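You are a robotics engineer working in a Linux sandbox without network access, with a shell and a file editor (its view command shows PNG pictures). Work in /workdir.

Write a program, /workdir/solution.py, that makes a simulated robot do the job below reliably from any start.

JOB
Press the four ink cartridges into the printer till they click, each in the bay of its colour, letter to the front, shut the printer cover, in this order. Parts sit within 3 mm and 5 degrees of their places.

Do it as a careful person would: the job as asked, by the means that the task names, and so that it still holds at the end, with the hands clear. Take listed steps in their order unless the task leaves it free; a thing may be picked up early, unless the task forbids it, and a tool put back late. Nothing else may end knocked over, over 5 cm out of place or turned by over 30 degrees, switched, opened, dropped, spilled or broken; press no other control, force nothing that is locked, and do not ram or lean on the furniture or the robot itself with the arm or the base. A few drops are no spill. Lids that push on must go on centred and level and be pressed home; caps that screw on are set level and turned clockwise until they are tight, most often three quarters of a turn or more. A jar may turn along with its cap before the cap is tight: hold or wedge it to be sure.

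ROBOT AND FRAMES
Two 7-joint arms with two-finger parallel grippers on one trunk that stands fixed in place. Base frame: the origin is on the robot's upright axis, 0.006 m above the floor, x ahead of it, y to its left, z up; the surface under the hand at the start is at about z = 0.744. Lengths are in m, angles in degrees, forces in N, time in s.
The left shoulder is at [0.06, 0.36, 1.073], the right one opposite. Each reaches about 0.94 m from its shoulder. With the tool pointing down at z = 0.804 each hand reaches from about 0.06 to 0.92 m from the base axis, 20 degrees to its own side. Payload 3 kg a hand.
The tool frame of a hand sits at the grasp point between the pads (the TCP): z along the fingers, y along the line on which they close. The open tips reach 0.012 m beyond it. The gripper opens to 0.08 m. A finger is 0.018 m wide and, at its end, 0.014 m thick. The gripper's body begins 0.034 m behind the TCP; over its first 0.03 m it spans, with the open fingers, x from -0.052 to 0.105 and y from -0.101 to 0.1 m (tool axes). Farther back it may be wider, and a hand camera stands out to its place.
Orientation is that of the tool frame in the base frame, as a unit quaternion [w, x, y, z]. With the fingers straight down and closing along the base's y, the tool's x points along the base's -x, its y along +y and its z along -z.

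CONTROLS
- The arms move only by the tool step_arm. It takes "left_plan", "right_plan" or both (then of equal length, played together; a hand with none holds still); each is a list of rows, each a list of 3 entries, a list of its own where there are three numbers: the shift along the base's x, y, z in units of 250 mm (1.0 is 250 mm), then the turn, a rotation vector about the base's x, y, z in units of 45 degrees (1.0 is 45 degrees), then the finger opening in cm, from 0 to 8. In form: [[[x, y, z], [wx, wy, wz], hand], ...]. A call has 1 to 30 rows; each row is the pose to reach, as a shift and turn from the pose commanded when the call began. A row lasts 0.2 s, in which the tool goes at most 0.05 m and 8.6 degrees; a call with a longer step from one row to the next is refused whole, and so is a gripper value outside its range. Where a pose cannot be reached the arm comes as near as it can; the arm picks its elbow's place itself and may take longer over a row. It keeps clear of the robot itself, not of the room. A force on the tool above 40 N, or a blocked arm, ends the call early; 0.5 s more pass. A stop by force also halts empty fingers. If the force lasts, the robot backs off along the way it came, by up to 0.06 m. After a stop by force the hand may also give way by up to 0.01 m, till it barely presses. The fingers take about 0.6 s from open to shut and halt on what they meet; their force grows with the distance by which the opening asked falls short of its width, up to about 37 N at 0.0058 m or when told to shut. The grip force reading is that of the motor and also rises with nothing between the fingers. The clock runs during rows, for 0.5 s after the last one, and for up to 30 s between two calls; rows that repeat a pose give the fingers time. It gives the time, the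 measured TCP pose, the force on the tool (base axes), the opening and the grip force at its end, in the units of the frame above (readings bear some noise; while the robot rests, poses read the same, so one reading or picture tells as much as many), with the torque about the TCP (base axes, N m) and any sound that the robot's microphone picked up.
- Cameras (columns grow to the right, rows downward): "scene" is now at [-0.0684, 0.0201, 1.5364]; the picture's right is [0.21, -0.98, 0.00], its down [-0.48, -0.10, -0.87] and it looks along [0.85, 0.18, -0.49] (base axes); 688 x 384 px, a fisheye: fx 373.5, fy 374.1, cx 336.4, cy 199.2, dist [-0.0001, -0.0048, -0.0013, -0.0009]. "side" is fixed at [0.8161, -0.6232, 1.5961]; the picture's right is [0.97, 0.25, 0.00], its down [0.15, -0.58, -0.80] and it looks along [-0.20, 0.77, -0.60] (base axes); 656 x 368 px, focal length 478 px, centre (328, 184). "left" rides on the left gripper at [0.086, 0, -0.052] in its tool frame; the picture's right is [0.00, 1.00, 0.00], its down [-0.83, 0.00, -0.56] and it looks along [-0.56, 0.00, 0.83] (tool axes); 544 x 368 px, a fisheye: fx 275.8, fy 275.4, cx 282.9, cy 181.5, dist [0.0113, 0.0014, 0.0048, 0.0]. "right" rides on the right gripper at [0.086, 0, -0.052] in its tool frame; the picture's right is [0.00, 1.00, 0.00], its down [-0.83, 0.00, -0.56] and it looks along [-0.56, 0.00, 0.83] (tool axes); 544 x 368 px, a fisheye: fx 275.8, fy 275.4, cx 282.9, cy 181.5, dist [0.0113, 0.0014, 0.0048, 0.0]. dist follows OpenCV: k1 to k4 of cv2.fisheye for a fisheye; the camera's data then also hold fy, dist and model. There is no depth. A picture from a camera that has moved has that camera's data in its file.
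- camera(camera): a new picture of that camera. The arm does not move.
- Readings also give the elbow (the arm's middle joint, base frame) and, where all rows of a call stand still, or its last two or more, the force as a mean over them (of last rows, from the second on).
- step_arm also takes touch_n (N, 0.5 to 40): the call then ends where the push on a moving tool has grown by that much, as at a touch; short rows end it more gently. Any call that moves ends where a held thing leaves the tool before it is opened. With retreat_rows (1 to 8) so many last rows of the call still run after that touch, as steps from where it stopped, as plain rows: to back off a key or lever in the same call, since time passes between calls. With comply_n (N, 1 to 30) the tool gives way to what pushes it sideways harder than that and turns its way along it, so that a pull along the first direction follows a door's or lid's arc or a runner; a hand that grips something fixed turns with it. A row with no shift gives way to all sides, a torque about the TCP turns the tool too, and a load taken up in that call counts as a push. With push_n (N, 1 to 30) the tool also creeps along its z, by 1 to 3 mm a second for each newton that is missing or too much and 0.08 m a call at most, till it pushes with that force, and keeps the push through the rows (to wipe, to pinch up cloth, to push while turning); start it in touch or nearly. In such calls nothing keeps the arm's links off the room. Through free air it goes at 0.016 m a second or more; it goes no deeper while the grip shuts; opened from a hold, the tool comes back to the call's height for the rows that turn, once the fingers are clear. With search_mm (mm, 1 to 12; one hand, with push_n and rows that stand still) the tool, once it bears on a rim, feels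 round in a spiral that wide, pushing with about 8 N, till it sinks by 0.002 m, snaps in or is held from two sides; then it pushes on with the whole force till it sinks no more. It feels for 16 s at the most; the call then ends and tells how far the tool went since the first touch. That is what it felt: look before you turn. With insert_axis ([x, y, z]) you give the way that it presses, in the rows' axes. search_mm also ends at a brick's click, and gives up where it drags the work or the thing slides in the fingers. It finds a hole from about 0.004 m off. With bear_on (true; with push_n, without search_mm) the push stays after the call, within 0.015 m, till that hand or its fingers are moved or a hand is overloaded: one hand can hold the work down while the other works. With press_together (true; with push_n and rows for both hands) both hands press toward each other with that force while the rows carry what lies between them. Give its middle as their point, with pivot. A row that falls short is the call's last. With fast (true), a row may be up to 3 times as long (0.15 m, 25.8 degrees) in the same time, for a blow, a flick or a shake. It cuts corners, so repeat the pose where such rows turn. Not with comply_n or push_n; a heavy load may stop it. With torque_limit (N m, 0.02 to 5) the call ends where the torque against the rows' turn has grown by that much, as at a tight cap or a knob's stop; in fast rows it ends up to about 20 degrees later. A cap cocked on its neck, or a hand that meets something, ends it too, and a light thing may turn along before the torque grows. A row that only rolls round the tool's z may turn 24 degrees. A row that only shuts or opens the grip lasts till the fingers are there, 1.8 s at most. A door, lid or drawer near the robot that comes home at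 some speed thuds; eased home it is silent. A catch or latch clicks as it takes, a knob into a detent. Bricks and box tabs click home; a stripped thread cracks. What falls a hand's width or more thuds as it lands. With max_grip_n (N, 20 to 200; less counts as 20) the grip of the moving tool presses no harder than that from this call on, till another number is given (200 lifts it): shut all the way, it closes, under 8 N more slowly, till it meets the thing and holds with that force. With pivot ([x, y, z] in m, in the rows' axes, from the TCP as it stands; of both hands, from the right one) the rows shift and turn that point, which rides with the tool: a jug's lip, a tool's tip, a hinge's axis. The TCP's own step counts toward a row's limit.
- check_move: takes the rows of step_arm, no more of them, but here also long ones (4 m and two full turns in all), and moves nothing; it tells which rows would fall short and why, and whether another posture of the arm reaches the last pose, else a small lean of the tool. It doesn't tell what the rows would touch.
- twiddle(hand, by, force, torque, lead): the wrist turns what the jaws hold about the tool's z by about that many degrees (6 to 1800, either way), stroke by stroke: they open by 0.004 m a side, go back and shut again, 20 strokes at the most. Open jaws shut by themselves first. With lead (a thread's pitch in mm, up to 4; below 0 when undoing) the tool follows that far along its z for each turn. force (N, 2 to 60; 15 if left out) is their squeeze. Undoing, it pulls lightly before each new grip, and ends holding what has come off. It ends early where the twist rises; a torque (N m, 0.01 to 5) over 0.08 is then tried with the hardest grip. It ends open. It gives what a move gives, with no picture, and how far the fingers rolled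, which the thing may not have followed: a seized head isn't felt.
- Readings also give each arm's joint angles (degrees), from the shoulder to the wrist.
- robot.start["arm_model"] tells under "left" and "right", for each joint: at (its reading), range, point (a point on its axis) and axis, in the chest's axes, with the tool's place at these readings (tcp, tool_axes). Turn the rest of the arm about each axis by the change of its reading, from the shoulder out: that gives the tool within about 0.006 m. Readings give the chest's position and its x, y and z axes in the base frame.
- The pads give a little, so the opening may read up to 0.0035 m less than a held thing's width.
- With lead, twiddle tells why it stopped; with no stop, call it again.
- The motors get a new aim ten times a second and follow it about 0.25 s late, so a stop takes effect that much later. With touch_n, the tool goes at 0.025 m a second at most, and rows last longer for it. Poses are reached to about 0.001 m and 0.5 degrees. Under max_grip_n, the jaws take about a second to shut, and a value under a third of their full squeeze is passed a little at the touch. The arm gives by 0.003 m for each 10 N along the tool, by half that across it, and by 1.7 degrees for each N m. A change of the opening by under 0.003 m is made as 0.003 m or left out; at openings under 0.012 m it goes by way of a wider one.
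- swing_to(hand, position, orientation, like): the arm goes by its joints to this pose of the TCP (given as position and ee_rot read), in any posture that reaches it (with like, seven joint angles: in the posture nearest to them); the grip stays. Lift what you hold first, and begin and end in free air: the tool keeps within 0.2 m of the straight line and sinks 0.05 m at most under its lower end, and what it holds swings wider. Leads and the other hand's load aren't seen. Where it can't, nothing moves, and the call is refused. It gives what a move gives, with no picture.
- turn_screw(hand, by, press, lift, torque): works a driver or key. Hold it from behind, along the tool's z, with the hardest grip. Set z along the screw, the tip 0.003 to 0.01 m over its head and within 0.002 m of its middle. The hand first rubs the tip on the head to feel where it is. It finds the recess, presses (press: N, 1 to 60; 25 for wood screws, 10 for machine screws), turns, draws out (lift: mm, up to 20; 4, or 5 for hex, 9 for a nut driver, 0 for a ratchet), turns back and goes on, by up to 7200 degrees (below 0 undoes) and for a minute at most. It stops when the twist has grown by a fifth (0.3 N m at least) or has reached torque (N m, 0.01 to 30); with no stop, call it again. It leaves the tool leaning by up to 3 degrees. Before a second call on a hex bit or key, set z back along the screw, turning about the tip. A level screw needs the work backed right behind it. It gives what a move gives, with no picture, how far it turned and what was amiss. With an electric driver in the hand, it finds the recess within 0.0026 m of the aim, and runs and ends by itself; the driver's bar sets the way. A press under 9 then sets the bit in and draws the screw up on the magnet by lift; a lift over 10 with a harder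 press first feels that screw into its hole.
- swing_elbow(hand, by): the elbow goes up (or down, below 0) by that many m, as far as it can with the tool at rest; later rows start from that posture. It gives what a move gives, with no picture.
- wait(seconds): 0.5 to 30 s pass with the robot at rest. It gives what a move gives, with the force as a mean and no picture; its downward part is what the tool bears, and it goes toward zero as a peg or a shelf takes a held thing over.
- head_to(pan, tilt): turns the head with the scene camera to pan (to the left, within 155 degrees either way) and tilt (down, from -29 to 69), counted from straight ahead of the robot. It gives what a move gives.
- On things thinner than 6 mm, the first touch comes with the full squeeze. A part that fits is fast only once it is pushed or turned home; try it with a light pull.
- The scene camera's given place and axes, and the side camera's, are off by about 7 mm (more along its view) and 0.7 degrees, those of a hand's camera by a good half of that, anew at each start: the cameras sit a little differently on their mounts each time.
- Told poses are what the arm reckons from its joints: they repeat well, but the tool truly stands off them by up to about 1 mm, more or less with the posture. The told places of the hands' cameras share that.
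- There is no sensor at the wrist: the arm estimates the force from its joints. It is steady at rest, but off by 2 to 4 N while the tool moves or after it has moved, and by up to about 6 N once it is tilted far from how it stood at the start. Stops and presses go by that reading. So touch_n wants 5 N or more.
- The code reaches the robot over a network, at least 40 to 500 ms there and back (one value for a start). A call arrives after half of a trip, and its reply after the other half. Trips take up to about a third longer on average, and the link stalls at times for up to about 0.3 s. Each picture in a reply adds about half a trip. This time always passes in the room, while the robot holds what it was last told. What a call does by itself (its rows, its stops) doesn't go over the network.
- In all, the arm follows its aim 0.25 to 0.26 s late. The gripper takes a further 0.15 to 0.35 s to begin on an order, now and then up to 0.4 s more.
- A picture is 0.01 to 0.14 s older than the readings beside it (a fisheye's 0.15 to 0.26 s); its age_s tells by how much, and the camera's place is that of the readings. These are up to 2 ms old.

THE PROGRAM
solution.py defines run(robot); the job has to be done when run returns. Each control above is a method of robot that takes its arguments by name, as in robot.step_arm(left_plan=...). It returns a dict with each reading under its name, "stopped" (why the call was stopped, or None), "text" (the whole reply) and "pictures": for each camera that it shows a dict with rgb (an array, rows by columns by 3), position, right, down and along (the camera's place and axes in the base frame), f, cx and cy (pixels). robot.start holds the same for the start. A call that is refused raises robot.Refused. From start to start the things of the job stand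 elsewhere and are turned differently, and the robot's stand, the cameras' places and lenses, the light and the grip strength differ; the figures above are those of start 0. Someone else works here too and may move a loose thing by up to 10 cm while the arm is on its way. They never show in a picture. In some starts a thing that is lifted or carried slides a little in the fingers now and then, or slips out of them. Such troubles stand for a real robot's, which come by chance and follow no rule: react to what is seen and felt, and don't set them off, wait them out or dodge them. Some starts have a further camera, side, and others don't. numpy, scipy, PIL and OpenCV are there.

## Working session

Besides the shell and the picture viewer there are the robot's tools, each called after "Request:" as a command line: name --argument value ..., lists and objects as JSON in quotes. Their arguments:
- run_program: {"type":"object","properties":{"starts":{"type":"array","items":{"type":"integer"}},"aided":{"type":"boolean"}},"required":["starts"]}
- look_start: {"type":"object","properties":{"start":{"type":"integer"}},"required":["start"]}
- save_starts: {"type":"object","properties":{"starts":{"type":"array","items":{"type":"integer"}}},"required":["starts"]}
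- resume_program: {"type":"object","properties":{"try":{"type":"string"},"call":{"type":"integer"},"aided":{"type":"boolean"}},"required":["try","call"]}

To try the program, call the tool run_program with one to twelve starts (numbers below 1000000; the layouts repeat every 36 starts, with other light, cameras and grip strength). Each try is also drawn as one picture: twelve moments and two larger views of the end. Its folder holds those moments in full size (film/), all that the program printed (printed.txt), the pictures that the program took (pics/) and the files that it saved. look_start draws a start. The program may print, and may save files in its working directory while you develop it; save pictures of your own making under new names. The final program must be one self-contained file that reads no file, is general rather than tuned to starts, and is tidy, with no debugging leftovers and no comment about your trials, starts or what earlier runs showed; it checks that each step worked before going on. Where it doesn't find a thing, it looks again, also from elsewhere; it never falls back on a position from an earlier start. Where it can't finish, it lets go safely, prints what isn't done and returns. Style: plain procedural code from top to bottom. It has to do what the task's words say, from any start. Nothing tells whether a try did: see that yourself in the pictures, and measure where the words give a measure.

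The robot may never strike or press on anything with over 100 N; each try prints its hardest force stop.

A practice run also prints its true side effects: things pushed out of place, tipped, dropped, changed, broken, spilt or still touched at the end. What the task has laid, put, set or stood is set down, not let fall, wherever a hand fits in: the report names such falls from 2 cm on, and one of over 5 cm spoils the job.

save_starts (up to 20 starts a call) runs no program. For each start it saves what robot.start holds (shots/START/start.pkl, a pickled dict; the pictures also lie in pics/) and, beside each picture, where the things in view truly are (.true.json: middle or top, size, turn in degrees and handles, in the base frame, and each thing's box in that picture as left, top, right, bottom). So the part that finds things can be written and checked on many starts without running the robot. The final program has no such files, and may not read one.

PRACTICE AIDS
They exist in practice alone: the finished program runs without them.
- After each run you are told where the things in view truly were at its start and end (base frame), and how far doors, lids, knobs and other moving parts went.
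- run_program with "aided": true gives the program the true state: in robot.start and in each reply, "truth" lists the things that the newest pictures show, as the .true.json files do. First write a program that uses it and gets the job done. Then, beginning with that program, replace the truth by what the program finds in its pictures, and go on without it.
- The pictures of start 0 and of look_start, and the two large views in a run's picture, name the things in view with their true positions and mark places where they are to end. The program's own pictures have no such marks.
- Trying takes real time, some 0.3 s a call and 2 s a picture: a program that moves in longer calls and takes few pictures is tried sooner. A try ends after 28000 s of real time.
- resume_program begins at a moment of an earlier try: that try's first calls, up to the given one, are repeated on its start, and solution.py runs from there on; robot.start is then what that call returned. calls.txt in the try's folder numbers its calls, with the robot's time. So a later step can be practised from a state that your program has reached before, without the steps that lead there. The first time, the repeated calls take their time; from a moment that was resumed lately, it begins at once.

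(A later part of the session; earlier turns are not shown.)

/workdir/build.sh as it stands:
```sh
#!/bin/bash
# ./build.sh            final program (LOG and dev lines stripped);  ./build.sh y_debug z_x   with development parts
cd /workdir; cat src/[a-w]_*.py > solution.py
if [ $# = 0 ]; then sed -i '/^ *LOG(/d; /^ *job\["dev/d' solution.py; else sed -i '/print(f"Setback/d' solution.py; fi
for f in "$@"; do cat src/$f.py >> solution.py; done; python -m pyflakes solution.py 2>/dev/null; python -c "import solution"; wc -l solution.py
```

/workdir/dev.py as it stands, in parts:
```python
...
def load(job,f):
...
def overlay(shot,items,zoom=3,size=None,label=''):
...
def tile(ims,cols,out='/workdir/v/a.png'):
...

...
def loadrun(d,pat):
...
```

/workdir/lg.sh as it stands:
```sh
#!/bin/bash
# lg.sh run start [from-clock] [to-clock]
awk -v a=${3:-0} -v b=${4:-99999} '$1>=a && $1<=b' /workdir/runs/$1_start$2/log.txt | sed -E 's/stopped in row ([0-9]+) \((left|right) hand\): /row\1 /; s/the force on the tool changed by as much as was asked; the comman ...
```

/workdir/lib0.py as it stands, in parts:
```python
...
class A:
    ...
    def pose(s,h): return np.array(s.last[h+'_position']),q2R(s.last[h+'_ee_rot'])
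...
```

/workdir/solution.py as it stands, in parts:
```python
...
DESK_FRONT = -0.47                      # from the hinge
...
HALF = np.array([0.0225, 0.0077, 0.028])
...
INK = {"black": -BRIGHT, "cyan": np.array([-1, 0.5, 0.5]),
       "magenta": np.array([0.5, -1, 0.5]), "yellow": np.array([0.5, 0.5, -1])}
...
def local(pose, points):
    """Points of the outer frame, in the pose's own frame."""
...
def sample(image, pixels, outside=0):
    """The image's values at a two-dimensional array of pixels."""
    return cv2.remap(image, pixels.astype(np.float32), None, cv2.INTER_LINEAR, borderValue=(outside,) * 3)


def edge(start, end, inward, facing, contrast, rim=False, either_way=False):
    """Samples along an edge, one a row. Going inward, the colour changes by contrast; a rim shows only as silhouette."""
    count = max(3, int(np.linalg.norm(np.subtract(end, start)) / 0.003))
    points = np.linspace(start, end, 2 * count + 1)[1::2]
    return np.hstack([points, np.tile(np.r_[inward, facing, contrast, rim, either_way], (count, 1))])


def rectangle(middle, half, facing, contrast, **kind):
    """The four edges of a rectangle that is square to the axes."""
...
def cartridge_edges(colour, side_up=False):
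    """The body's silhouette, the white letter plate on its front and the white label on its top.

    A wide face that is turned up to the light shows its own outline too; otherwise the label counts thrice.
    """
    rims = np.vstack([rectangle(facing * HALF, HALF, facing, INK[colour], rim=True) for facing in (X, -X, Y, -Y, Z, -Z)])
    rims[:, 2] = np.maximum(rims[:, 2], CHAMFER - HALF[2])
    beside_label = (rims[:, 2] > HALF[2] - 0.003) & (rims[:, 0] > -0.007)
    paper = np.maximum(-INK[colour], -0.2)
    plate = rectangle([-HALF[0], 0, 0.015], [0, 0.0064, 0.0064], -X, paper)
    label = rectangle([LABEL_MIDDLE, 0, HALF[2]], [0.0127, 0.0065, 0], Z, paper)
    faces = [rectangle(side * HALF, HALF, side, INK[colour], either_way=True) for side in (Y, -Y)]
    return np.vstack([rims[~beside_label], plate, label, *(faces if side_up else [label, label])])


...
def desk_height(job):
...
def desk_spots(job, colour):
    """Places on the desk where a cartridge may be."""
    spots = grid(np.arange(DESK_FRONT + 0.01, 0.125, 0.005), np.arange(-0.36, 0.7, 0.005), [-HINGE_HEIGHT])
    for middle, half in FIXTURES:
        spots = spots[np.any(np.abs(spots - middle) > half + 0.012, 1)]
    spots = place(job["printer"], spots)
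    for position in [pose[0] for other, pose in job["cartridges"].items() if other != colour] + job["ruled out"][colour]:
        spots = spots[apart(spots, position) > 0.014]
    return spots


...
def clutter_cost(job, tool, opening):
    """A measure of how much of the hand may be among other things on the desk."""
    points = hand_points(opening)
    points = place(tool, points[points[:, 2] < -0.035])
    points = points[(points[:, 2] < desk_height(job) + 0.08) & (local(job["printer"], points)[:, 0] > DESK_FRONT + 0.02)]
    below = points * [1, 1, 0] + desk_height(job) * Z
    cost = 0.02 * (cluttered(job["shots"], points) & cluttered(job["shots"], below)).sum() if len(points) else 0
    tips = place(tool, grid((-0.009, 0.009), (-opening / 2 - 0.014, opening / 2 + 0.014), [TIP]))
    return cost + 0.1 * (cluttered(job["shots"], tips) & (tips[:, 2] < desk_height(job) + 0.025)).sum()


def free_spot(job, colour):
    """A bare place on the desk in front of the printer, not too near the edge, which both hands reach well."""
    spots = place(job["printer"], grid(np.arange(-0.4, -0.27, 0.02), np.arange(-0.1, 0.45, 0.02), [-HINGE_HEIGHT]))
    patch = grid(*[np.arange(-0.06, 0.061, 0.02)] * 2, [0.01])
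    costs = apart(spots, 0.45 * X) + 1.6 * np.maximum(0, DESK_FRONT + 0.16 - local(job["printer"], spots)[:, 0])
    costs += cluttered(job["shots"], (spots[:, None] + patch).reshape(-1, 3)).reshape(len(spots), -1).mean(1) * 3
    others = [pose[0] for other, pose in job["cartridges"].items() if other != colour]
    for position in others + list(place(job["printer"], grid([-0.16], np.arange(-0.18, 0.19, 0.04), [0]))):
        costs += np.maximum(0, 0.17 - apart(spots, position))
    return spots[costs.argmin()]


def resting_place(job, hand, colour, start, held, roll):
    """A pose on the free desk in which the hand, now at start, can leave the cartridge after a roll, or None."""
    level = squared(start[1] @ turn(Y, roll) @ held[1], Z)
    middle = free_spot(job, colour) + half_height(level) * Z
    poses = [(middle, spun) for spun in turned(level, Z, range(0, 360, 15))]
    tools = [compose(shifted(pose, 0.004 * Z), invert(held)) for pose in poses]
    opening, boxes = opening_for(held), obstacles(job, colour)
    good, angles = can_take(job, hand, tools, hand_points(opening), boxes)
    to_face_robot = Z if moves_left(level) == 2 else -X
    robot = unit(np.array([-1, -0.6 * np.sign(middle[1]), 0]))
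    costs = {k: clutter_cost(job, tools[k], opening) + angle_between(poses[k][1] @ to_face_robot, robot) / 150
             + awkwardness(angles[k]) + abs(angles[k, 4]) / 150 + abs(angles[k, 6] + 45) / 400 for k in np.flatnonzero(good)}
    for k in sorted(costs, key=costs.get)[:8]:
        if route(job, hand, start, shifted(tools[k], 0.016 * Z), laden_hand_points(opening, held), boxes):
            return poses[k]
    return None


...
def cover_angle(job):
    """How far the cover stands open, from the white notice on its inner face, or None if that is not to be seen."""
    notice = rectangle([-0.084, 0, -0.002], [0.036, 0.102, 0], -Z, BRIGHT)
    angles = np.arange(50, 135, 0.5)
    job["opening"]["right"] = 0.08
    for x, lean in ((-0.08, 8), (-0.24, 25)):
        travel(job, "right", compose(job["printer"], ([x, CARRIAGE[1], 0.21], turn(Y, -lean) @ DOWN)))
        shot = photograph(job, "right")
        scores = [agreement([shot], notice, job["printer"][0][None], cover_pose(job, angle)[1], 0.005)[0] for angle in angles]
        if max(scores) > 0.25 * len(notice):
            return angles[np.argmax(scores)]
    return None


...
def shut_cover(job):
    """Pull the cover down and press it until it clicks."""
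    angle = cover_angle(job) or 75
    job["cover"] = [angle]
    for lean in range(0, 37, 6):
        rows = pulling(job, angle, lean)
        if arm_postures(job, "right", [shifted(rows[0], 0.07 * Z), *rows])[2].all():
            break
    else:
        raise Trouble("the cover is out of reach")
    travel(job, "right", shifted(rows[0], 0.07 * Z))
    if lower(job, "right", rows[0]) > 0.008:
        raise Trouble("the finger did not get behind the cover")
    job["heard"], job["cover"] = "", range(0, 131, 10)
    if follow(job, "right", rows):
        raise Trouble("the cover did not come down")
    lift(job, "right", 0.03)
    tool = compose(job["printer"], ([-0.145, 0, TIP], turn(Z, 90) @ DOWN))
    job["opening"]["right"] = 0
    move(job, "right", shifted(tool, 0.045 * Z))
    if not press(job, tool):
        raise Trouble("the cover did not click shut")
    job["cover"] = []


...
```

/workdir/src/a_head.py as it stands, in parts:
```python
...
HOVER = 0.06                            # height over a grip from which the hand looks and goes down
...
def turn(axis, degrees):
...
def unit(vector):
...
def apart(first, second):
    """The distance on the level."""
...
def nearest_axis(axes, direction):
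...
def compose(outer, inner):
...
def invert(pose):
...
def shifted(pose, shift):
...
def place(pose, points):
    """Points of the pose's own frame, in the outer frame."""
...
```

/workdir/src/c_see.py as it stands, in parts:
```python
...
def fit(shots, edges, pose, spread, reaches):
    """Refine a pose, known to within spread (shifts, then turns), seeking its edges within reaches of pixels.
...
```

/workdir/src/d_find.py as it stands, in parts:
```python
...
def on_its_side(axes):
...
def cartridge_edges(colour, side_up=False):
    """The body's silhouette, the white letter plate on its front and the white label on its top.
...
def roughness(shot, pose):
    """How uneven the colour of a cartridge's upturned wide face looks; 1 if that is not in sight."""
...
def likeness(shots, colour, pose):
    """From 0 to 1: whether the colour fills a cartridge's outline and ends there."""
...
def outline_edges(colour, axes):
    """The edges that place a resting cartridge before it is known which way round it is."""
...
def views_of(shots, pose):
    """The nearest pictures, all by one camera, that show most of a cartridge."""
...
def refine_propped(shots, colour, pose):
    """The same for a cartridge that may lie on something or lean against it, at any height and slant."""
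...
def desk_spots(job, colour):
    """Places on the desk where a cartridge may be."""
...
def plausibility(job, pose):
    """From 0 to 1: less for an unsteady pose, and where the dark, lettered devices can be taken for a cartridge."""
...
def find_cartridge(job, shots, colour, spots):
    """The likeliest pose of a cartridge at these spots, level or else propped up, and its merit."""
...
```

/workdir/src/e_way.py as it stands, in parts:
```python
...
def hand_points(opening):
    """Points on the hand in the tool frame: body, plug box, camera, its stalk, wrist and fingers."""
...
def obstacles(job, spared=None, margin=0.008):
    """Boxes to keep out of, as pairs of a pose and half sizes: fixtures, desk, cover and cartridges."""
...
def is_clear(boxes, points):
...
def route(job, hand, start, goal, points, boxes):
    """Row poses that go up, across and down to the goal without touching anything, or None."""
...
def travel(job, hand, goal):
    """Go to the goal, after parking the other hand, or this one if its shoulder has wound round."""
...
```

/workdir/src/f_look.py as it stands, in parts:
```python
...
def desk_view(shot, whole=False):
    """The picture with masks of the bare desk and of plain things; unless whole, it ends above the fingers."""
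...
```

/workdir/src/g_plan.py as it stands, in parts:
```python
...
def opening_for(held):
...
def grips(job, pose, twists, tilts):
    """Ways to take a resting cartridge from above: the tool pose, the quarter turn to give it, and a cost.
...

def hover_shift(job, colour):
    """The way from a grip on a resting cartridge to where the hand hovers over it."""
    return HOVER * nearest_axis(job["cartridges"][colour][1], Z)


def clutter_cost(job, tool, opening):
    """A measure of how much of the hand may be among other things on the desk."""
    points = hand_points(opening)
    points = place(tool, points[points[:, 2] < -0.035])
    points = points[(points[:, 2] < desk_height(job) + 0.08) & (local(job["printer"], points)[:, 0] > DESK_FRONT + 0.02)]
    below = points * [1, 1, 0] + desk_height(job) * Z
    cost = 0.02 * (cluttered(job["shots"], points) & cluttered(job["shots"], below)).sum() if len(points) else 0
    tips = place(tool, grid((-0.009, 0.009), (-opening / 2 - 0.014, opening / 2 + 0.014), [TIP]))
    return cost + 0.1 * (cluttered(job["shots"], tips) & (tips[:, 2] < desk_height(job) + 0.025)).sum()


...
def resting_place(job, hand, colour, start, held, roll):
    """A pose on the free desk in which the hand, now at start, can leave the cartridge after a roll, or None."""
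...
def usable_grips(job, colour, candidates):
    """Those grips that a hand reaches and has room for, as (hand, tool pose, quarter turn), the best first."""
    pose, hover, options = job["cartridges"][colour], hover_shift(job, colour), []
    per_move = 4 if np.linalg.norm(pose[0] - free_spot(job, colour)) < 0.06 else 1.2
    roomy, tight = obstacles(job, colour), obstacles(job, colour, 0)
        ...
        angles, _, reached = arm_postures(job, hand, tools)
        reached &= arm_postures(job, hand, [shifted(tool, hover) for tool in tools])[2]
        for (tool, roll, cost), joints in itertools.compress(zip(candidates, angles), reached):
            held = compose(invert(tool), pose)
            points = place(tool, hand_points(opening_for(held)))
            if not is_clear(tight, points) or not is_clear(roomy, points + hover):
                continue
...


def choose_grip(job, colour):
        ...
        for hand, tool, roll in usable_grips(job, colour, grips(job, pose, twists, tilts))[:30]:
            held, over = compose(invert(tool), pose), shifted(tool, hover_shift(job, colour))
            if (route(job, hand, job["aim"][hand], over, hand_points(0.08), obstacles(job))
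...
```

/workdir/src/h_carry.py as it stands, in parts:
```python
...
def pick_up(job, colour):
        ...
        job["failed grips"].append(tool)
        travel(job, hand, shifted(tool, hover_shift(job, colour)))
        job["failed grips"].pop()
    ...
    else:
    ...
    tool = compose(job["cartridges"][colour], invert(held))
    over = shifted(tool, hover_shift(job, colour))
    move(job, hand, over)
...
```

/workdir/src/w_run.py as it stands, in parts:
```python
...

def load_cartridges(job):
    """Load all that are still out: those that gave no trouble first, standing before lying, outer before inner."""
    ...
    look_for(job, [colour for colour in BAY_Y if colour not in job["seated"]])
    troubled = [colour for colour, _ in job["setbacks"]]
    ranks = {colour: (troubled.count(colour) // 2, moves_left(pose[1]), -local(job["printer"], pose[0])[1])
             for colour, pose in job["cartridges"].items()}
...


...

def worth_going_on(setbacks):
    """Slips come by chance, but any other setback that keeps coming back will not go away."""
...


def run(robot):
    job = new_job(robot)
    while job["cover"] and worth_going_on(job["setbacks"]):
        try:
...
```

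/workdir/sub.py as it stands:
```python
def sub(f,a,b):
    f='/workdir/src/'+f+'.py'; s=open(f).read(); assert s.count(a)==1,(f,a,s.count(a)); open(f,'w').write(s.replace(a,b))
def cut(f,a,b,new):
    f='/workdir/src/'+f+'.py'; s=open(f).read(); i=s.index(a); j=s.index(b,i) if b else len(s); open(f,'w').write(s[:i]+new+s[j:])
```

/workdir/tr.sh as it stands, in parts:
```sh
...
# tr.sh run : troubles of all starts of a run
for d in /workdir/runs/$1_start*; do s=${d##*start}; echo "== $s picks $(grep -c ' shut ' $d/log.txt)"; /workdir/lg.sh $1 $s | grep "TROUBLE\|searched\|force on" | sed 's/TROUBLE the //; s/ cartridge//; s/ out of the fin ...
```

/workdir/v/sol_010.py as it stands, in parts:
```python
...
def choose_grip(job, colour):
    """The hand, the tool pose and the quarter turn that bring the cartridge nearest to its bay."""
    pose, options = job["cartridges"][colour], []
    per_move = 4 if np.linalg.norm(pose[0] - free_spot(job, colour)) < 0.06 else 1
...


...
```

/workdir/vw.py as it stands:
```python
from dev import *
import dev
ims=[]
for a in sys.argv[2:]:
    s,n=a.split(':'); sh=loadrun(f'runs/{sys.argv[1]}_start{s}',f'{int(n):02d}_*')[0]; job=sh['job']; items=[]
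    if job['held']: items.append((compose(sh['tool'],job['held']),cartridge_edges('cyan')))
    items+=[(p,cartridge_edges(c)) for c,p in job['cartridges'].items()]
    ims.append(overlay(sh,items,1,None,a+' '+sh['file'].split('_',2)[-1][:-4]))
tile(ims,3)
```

```bash
cd /workdir && python - <<'E'
from sub import *
sub('c_see','''"""Samples along an edge, one a row. Going inward, the colour changes by contrast; a rim shows only as silhouette."""''','''"""Samples along an edge, one a row. Inward, the colour changes by contrast; a rim shows only as silhouette."""''')
sub('d_find','''    rims = np.vstack([rectangle(facing * HALF, HALF, facing, INK[colour], rim=True) for facing in (X, -X, Y, -Y, Z, -Z)])''','''    rims = np.vstack([rectangle(side * HALF, HALF, side, INK[colour], rim=True) for side in (X, -X, Y, -Y, Z, -Z)])''')
sub('d_find','''    for position in [pose[0] for other, pose in job["cartridges"].items() if other != colour] + job["ruled out"][colour]:''','''    others = [pose[0] for other, pose in job["cartridges"].items() if other != colour]
    for position in others + job["ruled out"][colour]:''')
sub('g_plan','''    points = points[(points[:, 2] < desk_height(job) + 0.08) & (local(job["printer"], points)[:, 0] > DESK_FRONT + 0.02)]
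''','''    over_desk = local(job["printer"], points)[:, 0] > DESK_FRONT + 0.02
    points = points[over_desk & (points[:, 2] < desk_height(job) + 0.08)]
''')
sub('g_plan','''.sum() if len(points) else 0''','''.sum()''')
sub('c_see','''    """The image's values at a two-dimensional array of pixels."""
''','''    """The image's values at a two-dimensional array of pixels."""
    if not pixels.size:
        return np.zeros(pixels.shape[:2] + image.shape[2:])
''')
sub('g_plan',''' + abs(angles[k, 6] + 45) / 400 for k in np.flatnonzero(good)}''',''' + abs(angles[k, 6] + 45) / 400
             for k in np.flatnonzero(good)}''')
sub('j_cover','''    angles = np.arange(50, 135, 0.5)
''','''    angles, hinge = np.arange(50, 135, 0.5), job["printer"][0][None]
''')
sub('j_cover','notice, job["printer"][0][None], cover_pose','notice, hinge, cover_pose')
sub('j_cover','''    """Pull the cover down and press it until it clicks."""''','''    """Pull the cover down and press it until it clicks. One that hides its notice is already leaning forward."""''')
s=open('src/b_arm.py').read().rstrip()+'\n'; open('src/b_arm.py','w').write(s)
E
./build.sh; python -m pycodestyle --max-line-length=120 solution.py 2>&1 | head; cat src/z_scatter.py; ./build.sh y_debug z_scatter
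```

```text
1328 solution.py
python3.13: No module named pycodestyle


# ---------------------------------------------------------------- practice fixture: leave each cartridge askew once
_pick_up, _done = pick_up, set()
def pick_up(job, colour):
    hand, roll = _pick_up(job, colour)
    if colour in _done: return hand, roll
    _done.add(colour)
    rng = np.random.default_rng(int(abs(job['robot'].start['left_position'][0]) * 1e5) + len(_done))
    p, a = job['aim'][hand]; body = a @ job['held'][1]
    for _ in range(50):
        goal = p + np.r_[rng.uniform(-0.025, 0.025, 2), -0.015], turn(Z, rng.uniform(-40, 40)) @ turn(body[:, 0], rng.choice([-25, 25])) @ a
        pts = np.vstack([hand_points(0.06), place(job['held'], box_points(-HALF, HALF))])
        if can_take(job, hand, [goal], pts, obstacles(job))[0][0]: move(job, hand, goal); break
    let_go(job, hand)
    raise Trouble(f'the FIXTURE left {colour}')
1386 solution.py
```

Request:
run_program --starts '[1,2,3,4]'

```text
start 1: the program ran to its end; ended at 724 s after 343 calls; force stops 0; side effects: hd red b was pushed out of place; picture: runs/022_start1/film.png
truly, at the start (base frame, m): ink cartridge middle [0.565, 0.132, 0.778], turned 80.0 degrees; ink cartridge middle [0.553, 0.061, 0.778], turned 80.0 degrees; ink cartridge middle [0.562, 0.096, 0.778], turned -100.0 degrees; ink cartridge middle [0.574, 0.167, 0.778], turned -100.0 degrees; printer cover middle [0.736, -0.222, 0.955], turned to 116.8 degrees (shut 0.0, open 125.0)
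truly, at the end (base frame, m): ink cartridge middle [0.631, -0.226, 0.845], turned -94.0 degrees; ink cartridge middle [0.629, -0.252, 0.845], turned -94.0 degrees; ink cartridge middle [0.627, -0.278, 0.845], turned -95.0 degrees; ink cartridge middle [0.625, -0.304, 0.845], turned -94.0 degrees; printer cover middle [0.625, -0.214, 0.883], turned to -0.0 degrees (shut 0.0, open 125.0); blue plug middle [0.628, 0.312, 0.751], turned 176.0 degrees
truly, parts that move: printer cover turns from 0 (shut) to 125 (open) degrees: 116.8 at the start, -0 to 117.3 on the way, -0 at the end; end desk cable flap turns from 0 (shut) to 95 (open) degrees: -0 at the start, -0 to -0 on the way, -0 at the end
Done.

start 2: the program ran to its end; ended at 822 s after 385 calls; force stops 0; side effects: hd green b was pushed out of place; picture: runs/022_start2/film.png
truly, at the start (base frame, m): ink cartridge middle [0.635, 0.031, 0.789], turned 115.0 degrees; ink cartridge middle [0.666, -0.034, 0.789], turned 115.0 degrees; ink cartridge middle [0.653, -0.001, 0.789], turned -65.0 degrees; ink cartridge middle [0.623, 0.065, 0.789], turned -65.0 degrees; printer cover middle [0.825, -0.249, 0.969], turned to 110.5 degrees (shut 0.0, open 125.0)
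truly, at the end (base frame, m): ink cartridge middle [0.73, -0.271, 0.856], turned -84.0 degrees; ink cartridge middle [0.733, -0.297, 0.856], turned -83.0 degrees; ink cartridge middle [0.735, -0.323, 0.856], turned -84.0 degrees; ink cartridge middle [0.738, -0.349, 0.856], turned -84.0 degrees; printer cover middle [0.722, -0.26, 0.894], turned to -0.0 degrees (shut 0.0, open 125.0); inkjet printer middle [0.77, -0.255, 0.824], turned -84.0 degrees
truly, parts that move: printer cover turns from 0 (shut) to 125 (open) degrees: 110.5 at the start, -0 to 110.9 on the way, -0 at the end; end desk cable flap turns from 0 (shut) to 95 (open) degrees: -0 at the start, -0 to -0 on the way, -0 at the end
Done.

start 3: the program ran to its end; ended at 1364 s after 540 calls; force stops 0; side effects: none; picture: runs/022_start3/film.png
truly, at the start (base frame, m): ink cartridge middle [0.59, 0.114, 0.783], turned 113.0 degrees; ink cartridge middle [0.619, 0.048, 0.783], turned 113.0 degrees; ink cartridge middle [0.607, 0.082, 0.783], turned -67.0 degrees; ink cartridge middle [0.578, 0.148, 0.783], turned -67.0 degrees; printer cover middle [0.788, -0.216, 0.964], turned to 107.5 degrees (shut 0.0, open 125.0)
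truly, at the end (base frame, m): ink cartridge middle [0.451, -0.055, 0.758], turned 74.0 degrees; ink cartridge middle [0.653, 0.016, 0.767], turned 113.0 degrees; ink cartridge middle [0.688, -0.268, 0.85], turned -97.0 degrees; ink cartridge middle [0.685, -0.294, 0.85], turned -97.0 degrees; printer cover middle [0.789, -0.216, 0.964], turned to 107.7 degrees (shut 0.0, open 125.0); yellow plug middle [0.644, 0.338, 0.756], turned 173.0 degrees
truly, parts that move: printer cover turns from 0 (shut) to 125 (open) degrees: 107.5 at the start, 107.5 to 107.7 on the way, 107.7 at the end; end desk cable flap turns from 0 (shut) to 95 (open) degrees: 6 at the start, 6 to 6 on the way, 6 at the end
Not done: the black cartridge is not in its bay.
Not done: the cyan cartridge is not in its bay.
Not done: the cover is not shut, as no hand can take the cyan cartridge where it is.

start 4: the program ran to its end; ended at 1810 s after 693 calls; force stops 0; side effects: none; picture: runs/022_start4/film.png
truly, at the start (base frame, m): ink cartridge middle [0.666, 0.109, 0.79], turned 85.0 degrees; ink cartridge middle [0.659, 0.037, 0.79], turned 85.0 degrees; ink cartridge middle [0.665, 0.073, 0.79], turned -95.0 degrees; ink cartridge middle [0.672, 0.144, 0.79], turned -95.0 degrees; printer cover middle [0.724, -0.235, 0.968], turned to 114.0 degrees (shut 0.0, open 125.0); inkjet printer middle [0.664, -0.227, 0.825], turned -97.0 degrees
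truly, at the end (base frame, m): ink cartridge middle [0.673, 0.181, 0.78], turned -95.0 degrees; ink cartridge middle [0.618, -0.26, 0.857], turned -97.0 degrees; ink cartridge middle [0.615, -0.286, 0.857], turned -97.0 degrees; ink cartridge middle [0.612, -0.311, 0.857], turned -97.0 degrees; printer cover middle [0.724, -0.235, 0.968], turned to 114.3 degrees (shut 0.0, open 125.0); inkjet printer middle [0.664, -0.227, 0.825], turned -97.0 degrees; yellow plug middle [0.571, 0.321, 0.763], turned 173.0 degrees; blue plug middle [0.642, 0.303, 0.763], turned 154.0 degrees
truly, parts that move: printer cover turns from 0 (shut) to 125 (open) degrees: 114 at the start, 114 to 114.3 on the way, 114.3 at the end; end desk cable flap turns from 0 (shut) to 95 (open) degrees: 8.7 at the start, 8.7 to 8.7 on the way, 8.7 at the end
Not done: the black cartridge is not in its bay.
Not done: the cover is not shut, as the black cartridge is no longer where it was seen.
```

```bash
cd /workdir; ./lg.sh 022 3 | grep "TROUBLE\|found \(black\|cyan\)\|hover \(black\|cyan\)" | sed 's/TROUBLE the //; s/ cartridge//' | cut -c1-90 | tail -24; echo; ./lg.sh 022 4 | grep "black" | sed 's/TROUBLE the //; s/ cartridge//' | cut -c1-120 | sed -n '4,32p'; python vw.py 022 3:$(ls runs/022_start3 | grep survey | sort -n | tail -3 | head -1 | cut -d_ -f1)  3:$(ls runs/022_start3 | grep survey | sort -n | tail -2 | head -1 | cut -d_ -f1) 4:$(ls runs/022_start4 | grep look_down | sort -n | tail -1 | cut -d_ -f1)
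```

```text
723 #66 found black ([-230, 316, -116], [0.23, 0.96, -0.18], 0.4)
800 #75 found black ([-230, 315, -111], [0.63, -0.77, 0.08], 0.35)
946 #80 magenta slipped out of the fingers
966 #84 found cyan ([-143, 216, -120], [0.03, 0.91, 0.41], 0.73)
966 #84 found black ([-229, 315, -96], [0.26, -0.93, 0.25], 0.55)
966 #84 TROUBLE no hand can take the cyan where it is
1011 #88 found cyan ([-143, 216, -119], [0.04, 0.91, 0.42], 0.73)
1011 #88 found black ([-223, 317, -109], [0.29, 0.96, 0.01], 0.49)
1088 #97 found black ([-224, 316, -112], [-0.01, -1.0, 0.01], 0.43)
1171 #102 hover black [ 4. -1.7 0. ] [-0. -0. -0.4] 0.66
1187 #102 black slipped out of the fingers
1212 #106 found cyan ([-143, 216, -120], [0.04, 0.91, 0.42], 0.73)
1212 #106 found black ([-320, 181, -111], [0.0, 0.0, 1.0], 0.82)
1239 #107 hover black [ 2.7 -0.4 0. ] [-0. -0. -0.1] 0.99
1250 #107 black slipped out of the fingers
1272 #111 found cyan ([-143, 216, -119], [0.04, 0.91, 0.42], 0.75)
1272 #111 found black ([-334, 119, -131], [-0.0, -1.0, 0.0], 0.82)
1272 #111 TROUBLE no hand can take the cyan where it is
1304 #115 found cyan ([-143, 216, -121], [0.04, 0.91, 0.41], 0.77)
1304 #115 found black ([-334, 119, -131], [-0.0, -1.0, 0.0], 0.81)
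1304 #115 TROUBLE no hand can take the cyan where it is
1337 #119 found cyan ([-143, 216, -121], [0.04, 0.91, 0.42], 0.73)
1337 #119 found black ([-334, 119, -131], [-0.0, -1.0, 0.0], 0.82)
1337 #119 TROUBLE no hand can take the cyan where it is

161 #12 hover black [2.8 2.2 0. ] [-0. -0. 1.1] 0.53
176 #12 FIXTURE left black
199 #16 found black ([-83, 401, -108], [0.72, 0.7, 0.06], 0.3)
282 #25 found black ([-84, 402, -112], [0.47, 0.88, 0.1], 0.26)
361 #30 found black ([-74, 332, -103], [0.0, 0.0, 1.0], 0.3)
443 #39 found black ([-74, 410, -122], [-0.03, -0.99, 0.11], 0.34)
639 #52 found black ([-84, 400, -106], [0.73, 0.68, 0.02], 0.29)
719 #61 found black ([-75, 410, -119], [-0.02, -1.0, 0.06], 0.35)
865 #69 grip black left 0 False [ -75.2 410. -119.4] up [-0. -1. 0.1] closing [-1. 0. -0.] tool up [-0.3 0. -1. ]
875 #70 hover black [-13.3 13.6 0. ] [116.8 136.8 3.9] 0.04
875 #70 found black ([-55, 425, -108], [-0.0, 0.0, 1.0], 0.28)
875 #70 black is no longer where it was seen
897 #74 found black ([-104, 314, -117], [1.0, 0.0, -0.0], 0.32)
982 #83 found black ([-99, 312, -117], [1.0, 0.0, -0.0], 0.29)
1133 #92 found black ([-97, 331, -103], [0.2, -0.01, 0.98], 0.34)
1213 #101 found black ([-85, 402, -108], [0.03, -0.99, -0.16], 0.27)
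1213 #101 grip black right 0 True [ -97.1 331.4 -103.3] up [ 0.2 -0. 1. ] closing [0. 1. 0.] tool up [-0.2 -0. -1. ]
1253 #102 hover black [-14.1 -8.8 0. ] [ 35. -3.2 -170. ] 0.2
1253 #102 found black ([-103, 327, -100], [-0.41, -0.21, 0.89], 0.33)
1253 #102 black is no longer where it was seen
1278 #106 found black ([-97, 331, -102], [0.23, -0.02, 0.97], 0.34)
1360 #115 found black ([-85, 403, -107], [-0.01, -1.0, -0.02], 0.3)
1360 #115 grip black right 0 True [ -96.6 331.2 -102.2] up [ 0.2 -0. 1. ] closing [0. 1. 0.] tool up [-0.2 -0. -1. ]
1401 #116 hover black [-15.1 -8.2 0. ] [ 40.4 -4. -168.9] 0.2
1401 #116 found black ([-103, 327, -102], [-0.41, -0.21, 0.88], 0.36)
1401 #116 black is no longer where it was seen
1427 #120 found black ([-86, 402, -109], [0.67, 0.68, 0.3], 0.29)
1507 #129 found black ([-87, 401, -106], [0.65, 0.69, 0.33], 0.27)
1655 #137 black was not found
```

View /workdir/v/a.png

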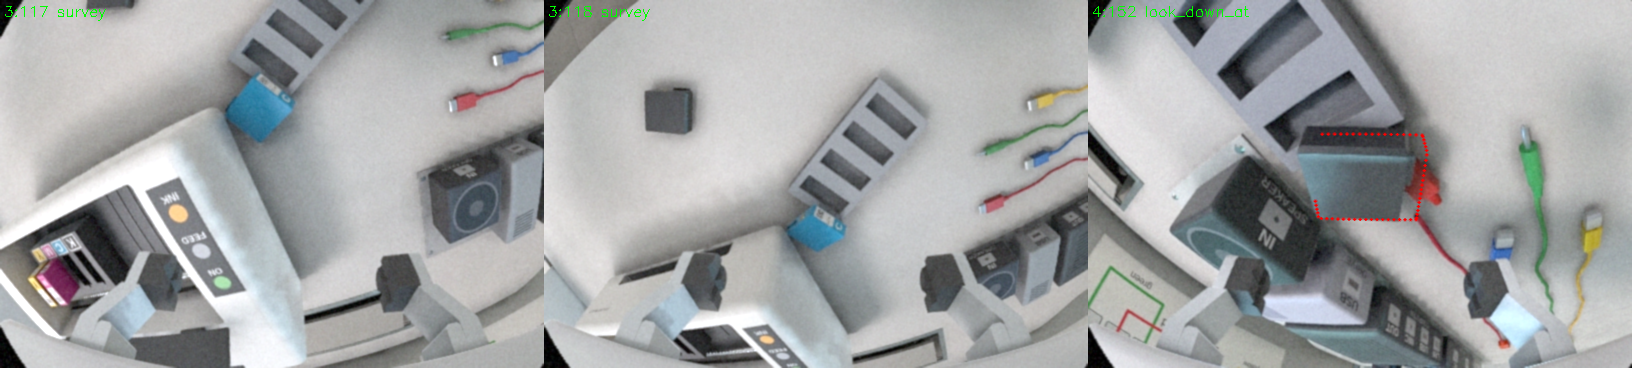

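```bash
cd /workdir && python - <<'E'
from sub import *
cut('g_plan','def hover_shift(','def clutter_cost(','''def hovering(tool, pose):
    """Where the hand hovers over its grip on a resting cartridge: above it, along the faces that it is to hold."""
    across = nearest_axis(pose[1], tool[1][:, 1])
    return shifted(tool, HOVER * unit(Z - across[2] * across))


''')
sub('g_plan','pose, hover, options = job["cartridges"][colour], hover_shift(job, colour), []','pose, options = job["cartridges"][colour], []')
sub('g_plan','[shifted(tool, hover) for tool in tools]','[hovering(tool, pose) for tool in tools]')
sub('g_plan','''            points = place(tool, hand_points(opening_for(held)))
            if not is_clear(tight, points) or not is_clear(roomy, points + hover):''','''            points, raised = (place(at, hand_points(opening_for(held))) for at in (tool, hovering(tool, pose)))
            if not is_clear(tight, points) or not is_clear(roomy, raised):''')
sub('g_plan','shifted(tool, hover_shift(job, colour))','hovering(tool, pose)')
sub('h_carry','travel(job, hand, shifted(tool, hover_shift(job, colour)))','travel(job, hand, hovering(tool, job["cartridges"][colour]))')
sub('h_carry','over = shifted(tool, hover_shift(job, colour))','over = hovering(tool, job["cartridges"][colour])')
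E
cat > t48.py <<'E'
# plan a grip from a saved survey: run:start:first:last:colour
from dev import *
import dev
for a in sys.argv[1:]:
    r,s,n0,n1,c=a.split(':'); d=f'runs/{r}_start{s}'; c=[k for k in INK if k[0]==c][0]
    job=loadrun(d,f'{int(n1):02d}_*')[0]['job']
    job['shots']=shots=[desk_view(load(job,f'{d}/{k:02d}_survey.pkl')) for k in range(int(n0),int(n1)+1)]
    job['cartridges'][c]=pose=find_cartridge(job,shots,c,desk_spots(job,c))[0]
    for tw,ti in (([0], [0]), (range(-30, 46, 15), range(-14, 15, 7))):
        G=usable_grips(job,c,grips(job,pose,tw,ti)); print(len(G))
        for hand,tool,roll in G[:4]:
            held, over = compose(invert(tool), pose), hovering(tool,pose)
            print(hand,tool[1][2],held[1][1],bool(route(job, hand, job["aim"][hand], over, hand_points(0.08), obstacles(job))), resting_place(job, hand, c, over, held, roll) is not None)
E
python t48.py 022:3:116:119:c; for s in 1 2; do ./lg.sh 022 $s | grep "grip\|TROUBLE" | sed 's/TROUBLE the //; s/ cartridge//' | awk '/\[ *-?[0-9.]+ +(3[5-9]|4)[0-9]+\./' | cut -c1-130; done
```

```text
2
left [-0.49 -0.04 -0.87] [-1.  0. -0.] True True
left [-0.4  -0.04 -0.92] [-1. -0. -0.] True True
28
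left [-0.49 -0.15 -0.86] [-0.99 -0.07 -0.1 ] True True
left [-0.49 -0.04 -0.87] [-1.  0. -0.] True True
left [-0.4  -0.04 -0.92] [-1. -0. -0.] True True
left [-0.4  -0.26 -0.88] [-0.97 -0.16 -0.18] True True
32 #6 grip yellow right 0 True [-160.5 376.8 -106.5] up [-0. 0. 1.] closing [-0. 1. -0.] tool up [ 0. 0. -1.]
329 #30 grip yellow left 0 False [ -99. 458.9 -131.2] up [-0. -1. -0.] closing [-1. 0. 0.] tool up [ 0. 0. -1.]
565 #47 grip yellow right 0 False [ -99.2 458.9 -131.2] up [-0. -1. -0.] closing [ 1. -0. 0.] tool up [ 0.3 -0. -1. ]
386 #35 grip yellow left 90.0 False [-195.6 411.2 -131.3] up [-0. -1. 0.] closing [ 1. 0. -0.] tool up [-0.4 -0. -0.9]
```

```bash
cd /workdir && python vw.py 022 1:3 1:8 1:48 2:3 2:8 2:36
```

```text
(no output)
```

View /workdir/v/a.png

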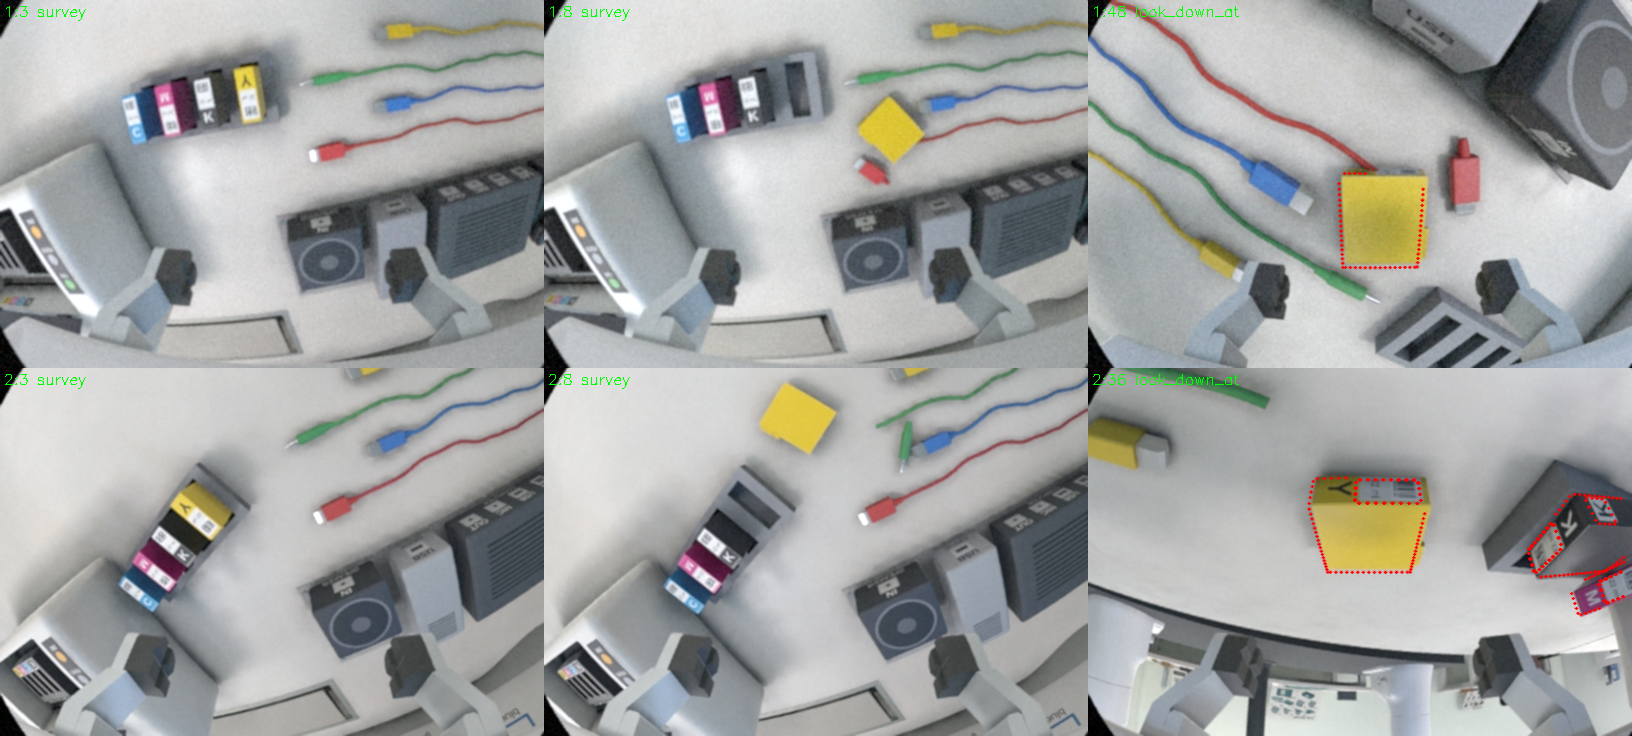

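```bash
cd /workdir && ./lg.sh 022 4 1700 1810 | grep black | cut -c1-120; cat > t49.py <<'E'
from dev import *
import dev
ims=[]
d='runs/022_start4'; c='black'
def show(job,shots,spots,n,z):
    find_cartridge(job,shots,c,spots)
    for p,m in sorted(job['dev']+job['dev2'],key=lambda r:-r[1])[:n]:
        V=views_of(shots,p)
        print(local(job['printer'],p[0])*1000,p[1][2],round(m,2),'sup',round(fit(V,cartridge_edges(c,on_its_side(p[1])),p,[1e-4]*6,(2,))[1],2),'like',round(likeness(V,c,p),2),'rough',np.round([roughness(v,p) for v in V],2),plausibility(job,p))
        ims.extend([overlay(v,[(p,outline_edges(c,p[1]))],z,(260,260),f'{m:.2f}') for v in V[:2]])
for n in (70,152):
    sh=loadrun(d,f'{n}_*')[0]; job=sh['job']; spots=desk_spots(job,c); spots=spots[apart(spots,job['cartridges'][c][0])<0.06]
    show(job,[desk_view(sh,True)],spots,3,1.5)
print('true',local(job['printer'],[0.673,0.181,0.78])*1000)
job['ruled out'][c]=[]
shots=[desk_view(load(job,f'{d}/{k}_survey.pkl')) for k in range(117,121)]
show(job,shots,desk_spots(job,c),3,3)
tile(ims,6)
E
python t49.py
```

```text
1762 #151 found black ([-80, 413, -109], [0.49, -0.85, 0.18], 0.34)
1762 #151 grip black left 0 False [ -73.7 411.1 -123.5] up [-0.1 -1. 0.2] closing [ 0. -0. -1.] tool up [-0.2 -0.2 -1. ]
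1797 #152 hover black [-7.7 7. 0. ] [-26.2 12.5 172.2] 0.1
1797 #152 found black ([-68, 402, -123], [-0.58, -0.82, -0.02], 0.33)
1797 #152 TROUBLE the black cartridge is no longer where it was seen
[ -55.17  424.66 -107.87] [-0.  0.  1.] 0.28 sup 0.32 like 0.78 rough [1.] 1
[ -79.97  409.03 -114.28] [0.51 0.81 0.3 ] 0.23 sup 0.41 like 0.87 rough [0.24] 1
[ -54.63  403.17 -131.29] [ 0.  1. -0.] 0.22 sup 0.32 like 0.71 rough [0.05] 1
[ -68.02  402.25 -123.08] [-0.58 -0.82 -0.02] 0.33 sup 0.58 like 0.82 rough [0.21] 1
[ -85.93  407.49 -119.58] [ 0.51  0.84 -0.18] 0.18 sup 0.36 like 0.95 rough [0.29] 1
[ -85.82  407.55 -119.66] [ 0.51  0.85 -0.17] 0.17 sup 0.35 like 0.95 rough [0.3] 1
true [ -73.34  406.57 -116.38]
[ -96.86  331.5  -102.1 ] [ 0.22 -0.01  0.98] 0.33 sup 0.34 like 0.83 rough [1. 1. 1.] 1
[ -86.09  402.33 -109.27] [0.66 0.68 0.31] 0.29 sup 0.38 like 0.89 rough [0.1  0.5  0.32] 1
[ -80.88  401.76 -113.46] [ 0.48 -0.86 -0.19] 0.28 sup 0.4 like 0.85 rough [0.1  0.63 0.32] 1
```

View /workdir/v/a.png

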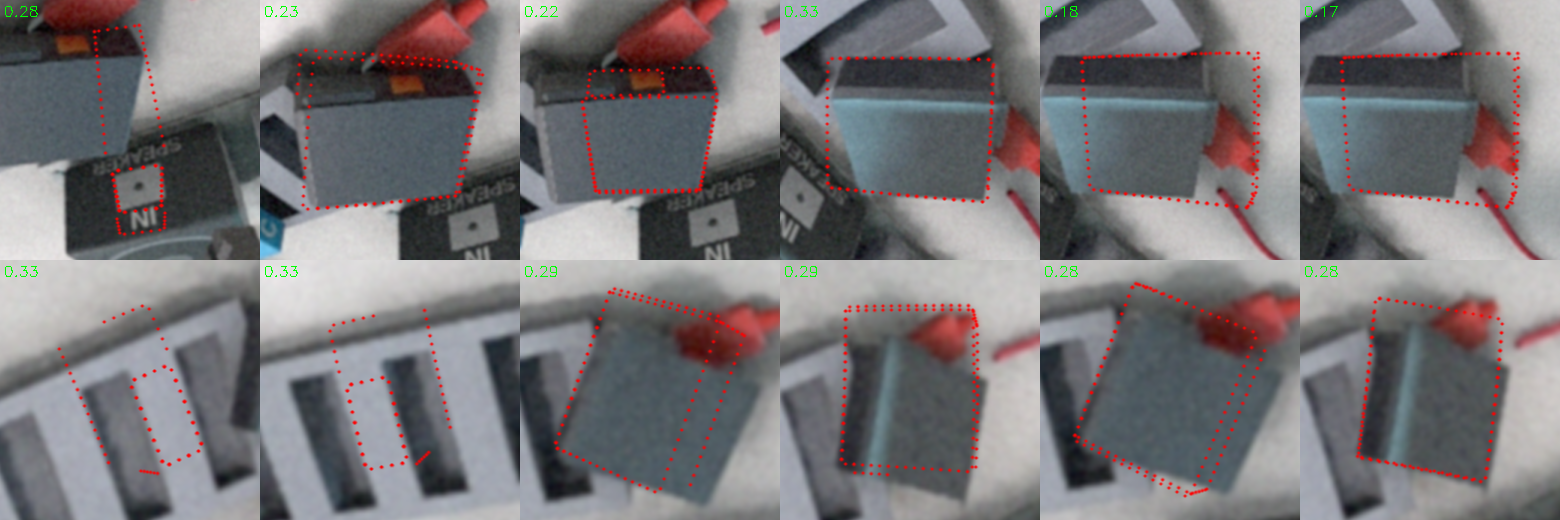

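```bash
cd /workdir && cat t29.py | head -30; cat t32.py; cat > t50.py <<'E'
from dev import *
import dev
ims=[]
d='runs/022_start4'; c='black'
sets=[[desk_view(loadrun(d,f'{n}_*')[0],True)] for n in (70,152)]
job=loadrun(d,'152_*')[0]['job']
sets.append([desk_view(load(job,f'{d}/{k}_survey.pkl')) for k in range(117,121)])
rng=np.random.default_rng(0)
for shots in sets:
    R=[]; t0=time.time()
    for k in range(40):
        ax=turn(Z,rng.uniform(0,180))@turn(X,90); ax=turn(unit(np.r_[rng.normal(size=2),0]),rng.uniform(10,40))@ax
        R.append(refine_propped(shots,c,(np.array([0.673,0.181,0.78]),ax)))
    R.sort(key=lambda r:-r[1]); print(np.round([r[1] for r in R[:14]],2),time.time()-t0)
    for p,m in R[:2]:
        V=views_of(shots,p); print(local(job['printer'],p[0])*1000,p[1][2],round(m,2))
        ims.extend([overlay(v,[(p,outline_edges(c,p[1]))],1.5 if len(shots)==1 else 3,(260,260),f'{m:.2f}') for v in V[:1]])
tile(ims,6)
E
python t50.py
```

```text
# reference poses for the episodes of run 017 by a broad search over all pictures
from dev import *
EP=[(1,8,15),(1,16,26),(1,27,52),(1,60,84),(1,138,165),(2,8,12),(2,13,17),(2,24,28),(2,29,33),(3,16,23),(3,24,46),(3,47,75),(3,76,104),(3,105,136),(3,261,286),
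    (4,11,30),(4,31,53),(4,54,82),(4,83,114),(4,115,146),(4,150,175),(4,176,199),(4,200,219),(4,224,256)]
def episode(s,a,b,run='017'):
    L=[x for n in range(a,b+1) for x in loadrun(f'runs/{run}_start{s}',f'{n:02d}_*')]
    job=L[-1]['job']; job['cartridges']={}; job['ruled out']={c:[] for c in INK}
    for x in L: x['camera']=compose(x['tool'],job['mount'][x['hand']])
    return job,[desk_view(x) for x in L]
if __name__=='__main__':
  part=int(sys.argv[1]); REF={}
  for ep in EP[part::2]:
    job,shots=episode(*ep); near=shots[:4]
    spots=place(job['printer'],grid(np.arange(-0.46,0.0,0.005),np.arange(-0.1,0.55,0.005),[-HINGE_HEIGHT])); l=local(job['printer'],spots)
    spots=spots[((l[:,0]<-0.16)|(l[:,1]>0.18))&~((l[:,0]>-0.035)&(l[:,1]>0.33))]
    for c in INK:
        if c in job['seated']: continue
        found=[]; edges=cartridge_edges(c)
        for rest,raised in ((np.eye(3),.003),(turn(X,90),0),(turn(X,90),.016),(turn(X,45),.004),(turn(X,-45),.004),(turn(Y,90),0)):
            mid=spots+(half_height(rest)+raised)*Z
            for g in best_poses(near,edges[::3],mid[inked(near,mid,c)],turned(rest,Z,range(0,360,15)),0.005,3):
                use=sorted([x for x in shots if in_picture(x,place(g,edges[:,:3])).all()],key=lambda x:np.linalg.norm(x['camera'][0]-g[0]))[:7]
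                if use: found.append(refine_propped(use,c,g))
        if found: REF[ep,c]=max(found,key=lambda r:r[1])
  pickle.dump(REF,open(f'v/ref{part}.pkl','wb'))
# near-round finder on all episodes -> v/res{part}.pkl
from t29 import *
part=int(sys.argv[1]); R={}; OLD=pickle.load(open(f'v/res{part}.pkl','rb'))
for ep in EP[part::2]:
    job,shots=episode(*ep); job['shots']=shots[:4]
    for c in reversed(INK):
        if c in job['seated']: continue
        if len(sys.argv)>2 and c[0] not in sys.argv[2]:
            R[ep,c]=OLD[ep,c]
            if R[ep,c][1]>0.5: job['cartridges'][c]=R[ep,c][0]
            continue
        t0=time.time(); p,m=find_cartridge(job,job["shots"],c,desk_spots(job,c)); R[ep,c]=(p,m,job['dev']+job['dev2'],time.time()-t0)
        if m>0.5: job['cartridges'][c]=p
pickle.dump(R,open(f'v/res{part}.pkl','wb'))
[0.51 0.51 0.45 0.45 0.42 0.38 0.35 0.33 0.33 0.32 0.31 0.29 0.29 0.29] 14.870152950286865
[ -73.39  404.48 -115.73] [-0.11 -0.98  0.16] 0.51
[ -73.35  404.45 -115.78] [-0.11 -0.98  0.16] 0.51
[0.45 0.33 0.32 0.3  0.27 0.25 0.25 0.25 0.24 0.24 0.22 0.21 0.21 0.21] 15.359092712402344
[ -72.21  403.58 -120.29] [0.77 0.62 0.1 ] 0.45
[ -70.76  398.57 -114.86] [0.01 1.   0.06] 0.33
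[0.43 0.42 0.42 0.41 0.41 0.41 0.4  0.4  0.4  0.39 0.39 0.38 0.38 0.37] 42.503493547439575
[ -73.61  410.58 -122.92] [-0.03 -1.    0.09] 0.43
[ -73.15  403.52 -117.05] [-0.1  -0.98  0.15] 0.42
```

View /workdir/v/a.png

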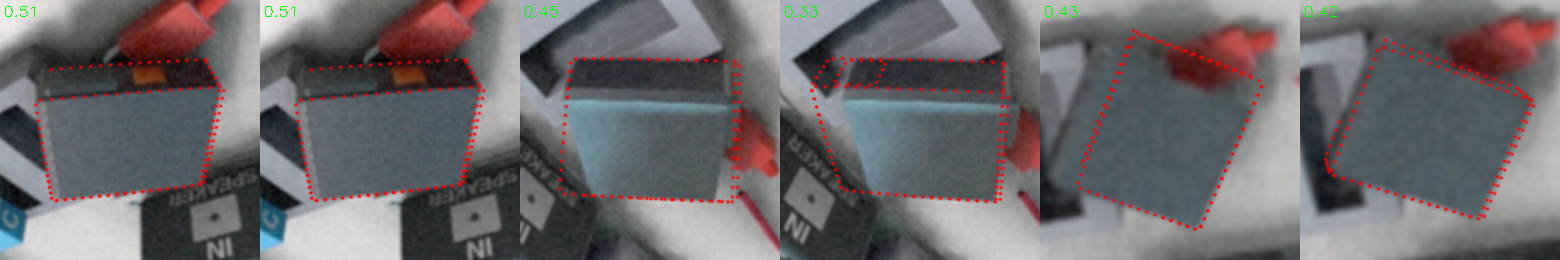

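```bash
cd /workdir && python - <<'E'
from sub import *
cut('w_run','def worth_going_on(','def run(','''def worth_going_on(job):
    """A setback that keeps coming back will not go away."""
    lasting = lasting_setbacks(job)
    return len(job["setbacks"]) < 40 and all(lasting.count(setback) < 4 for setback in lasting)


''')
sub('w_run','worth_going_on(job["setbacks"])','worth_going_on(job)')
sub('w_run','''def load_cartridges(job):''','''def lasting_setbacks(job):
    """The setbacks so far, as pairs of a colour and a text, but for slips, which come by chance."""
    return [(colour, text) for colour, text in job["setbacks"] if "slipped" not in text]


def load_cartridges(job):''')
sub('w_run','for colour, _ in job["setbacks"]]','for colour, _ in lasting_setbacks(job)]')
sub('w_run','troubled.count(colour) // 2','troubled.count(colour)')
E
./build.sh y_debug
```

```text
1376 solution.py
```

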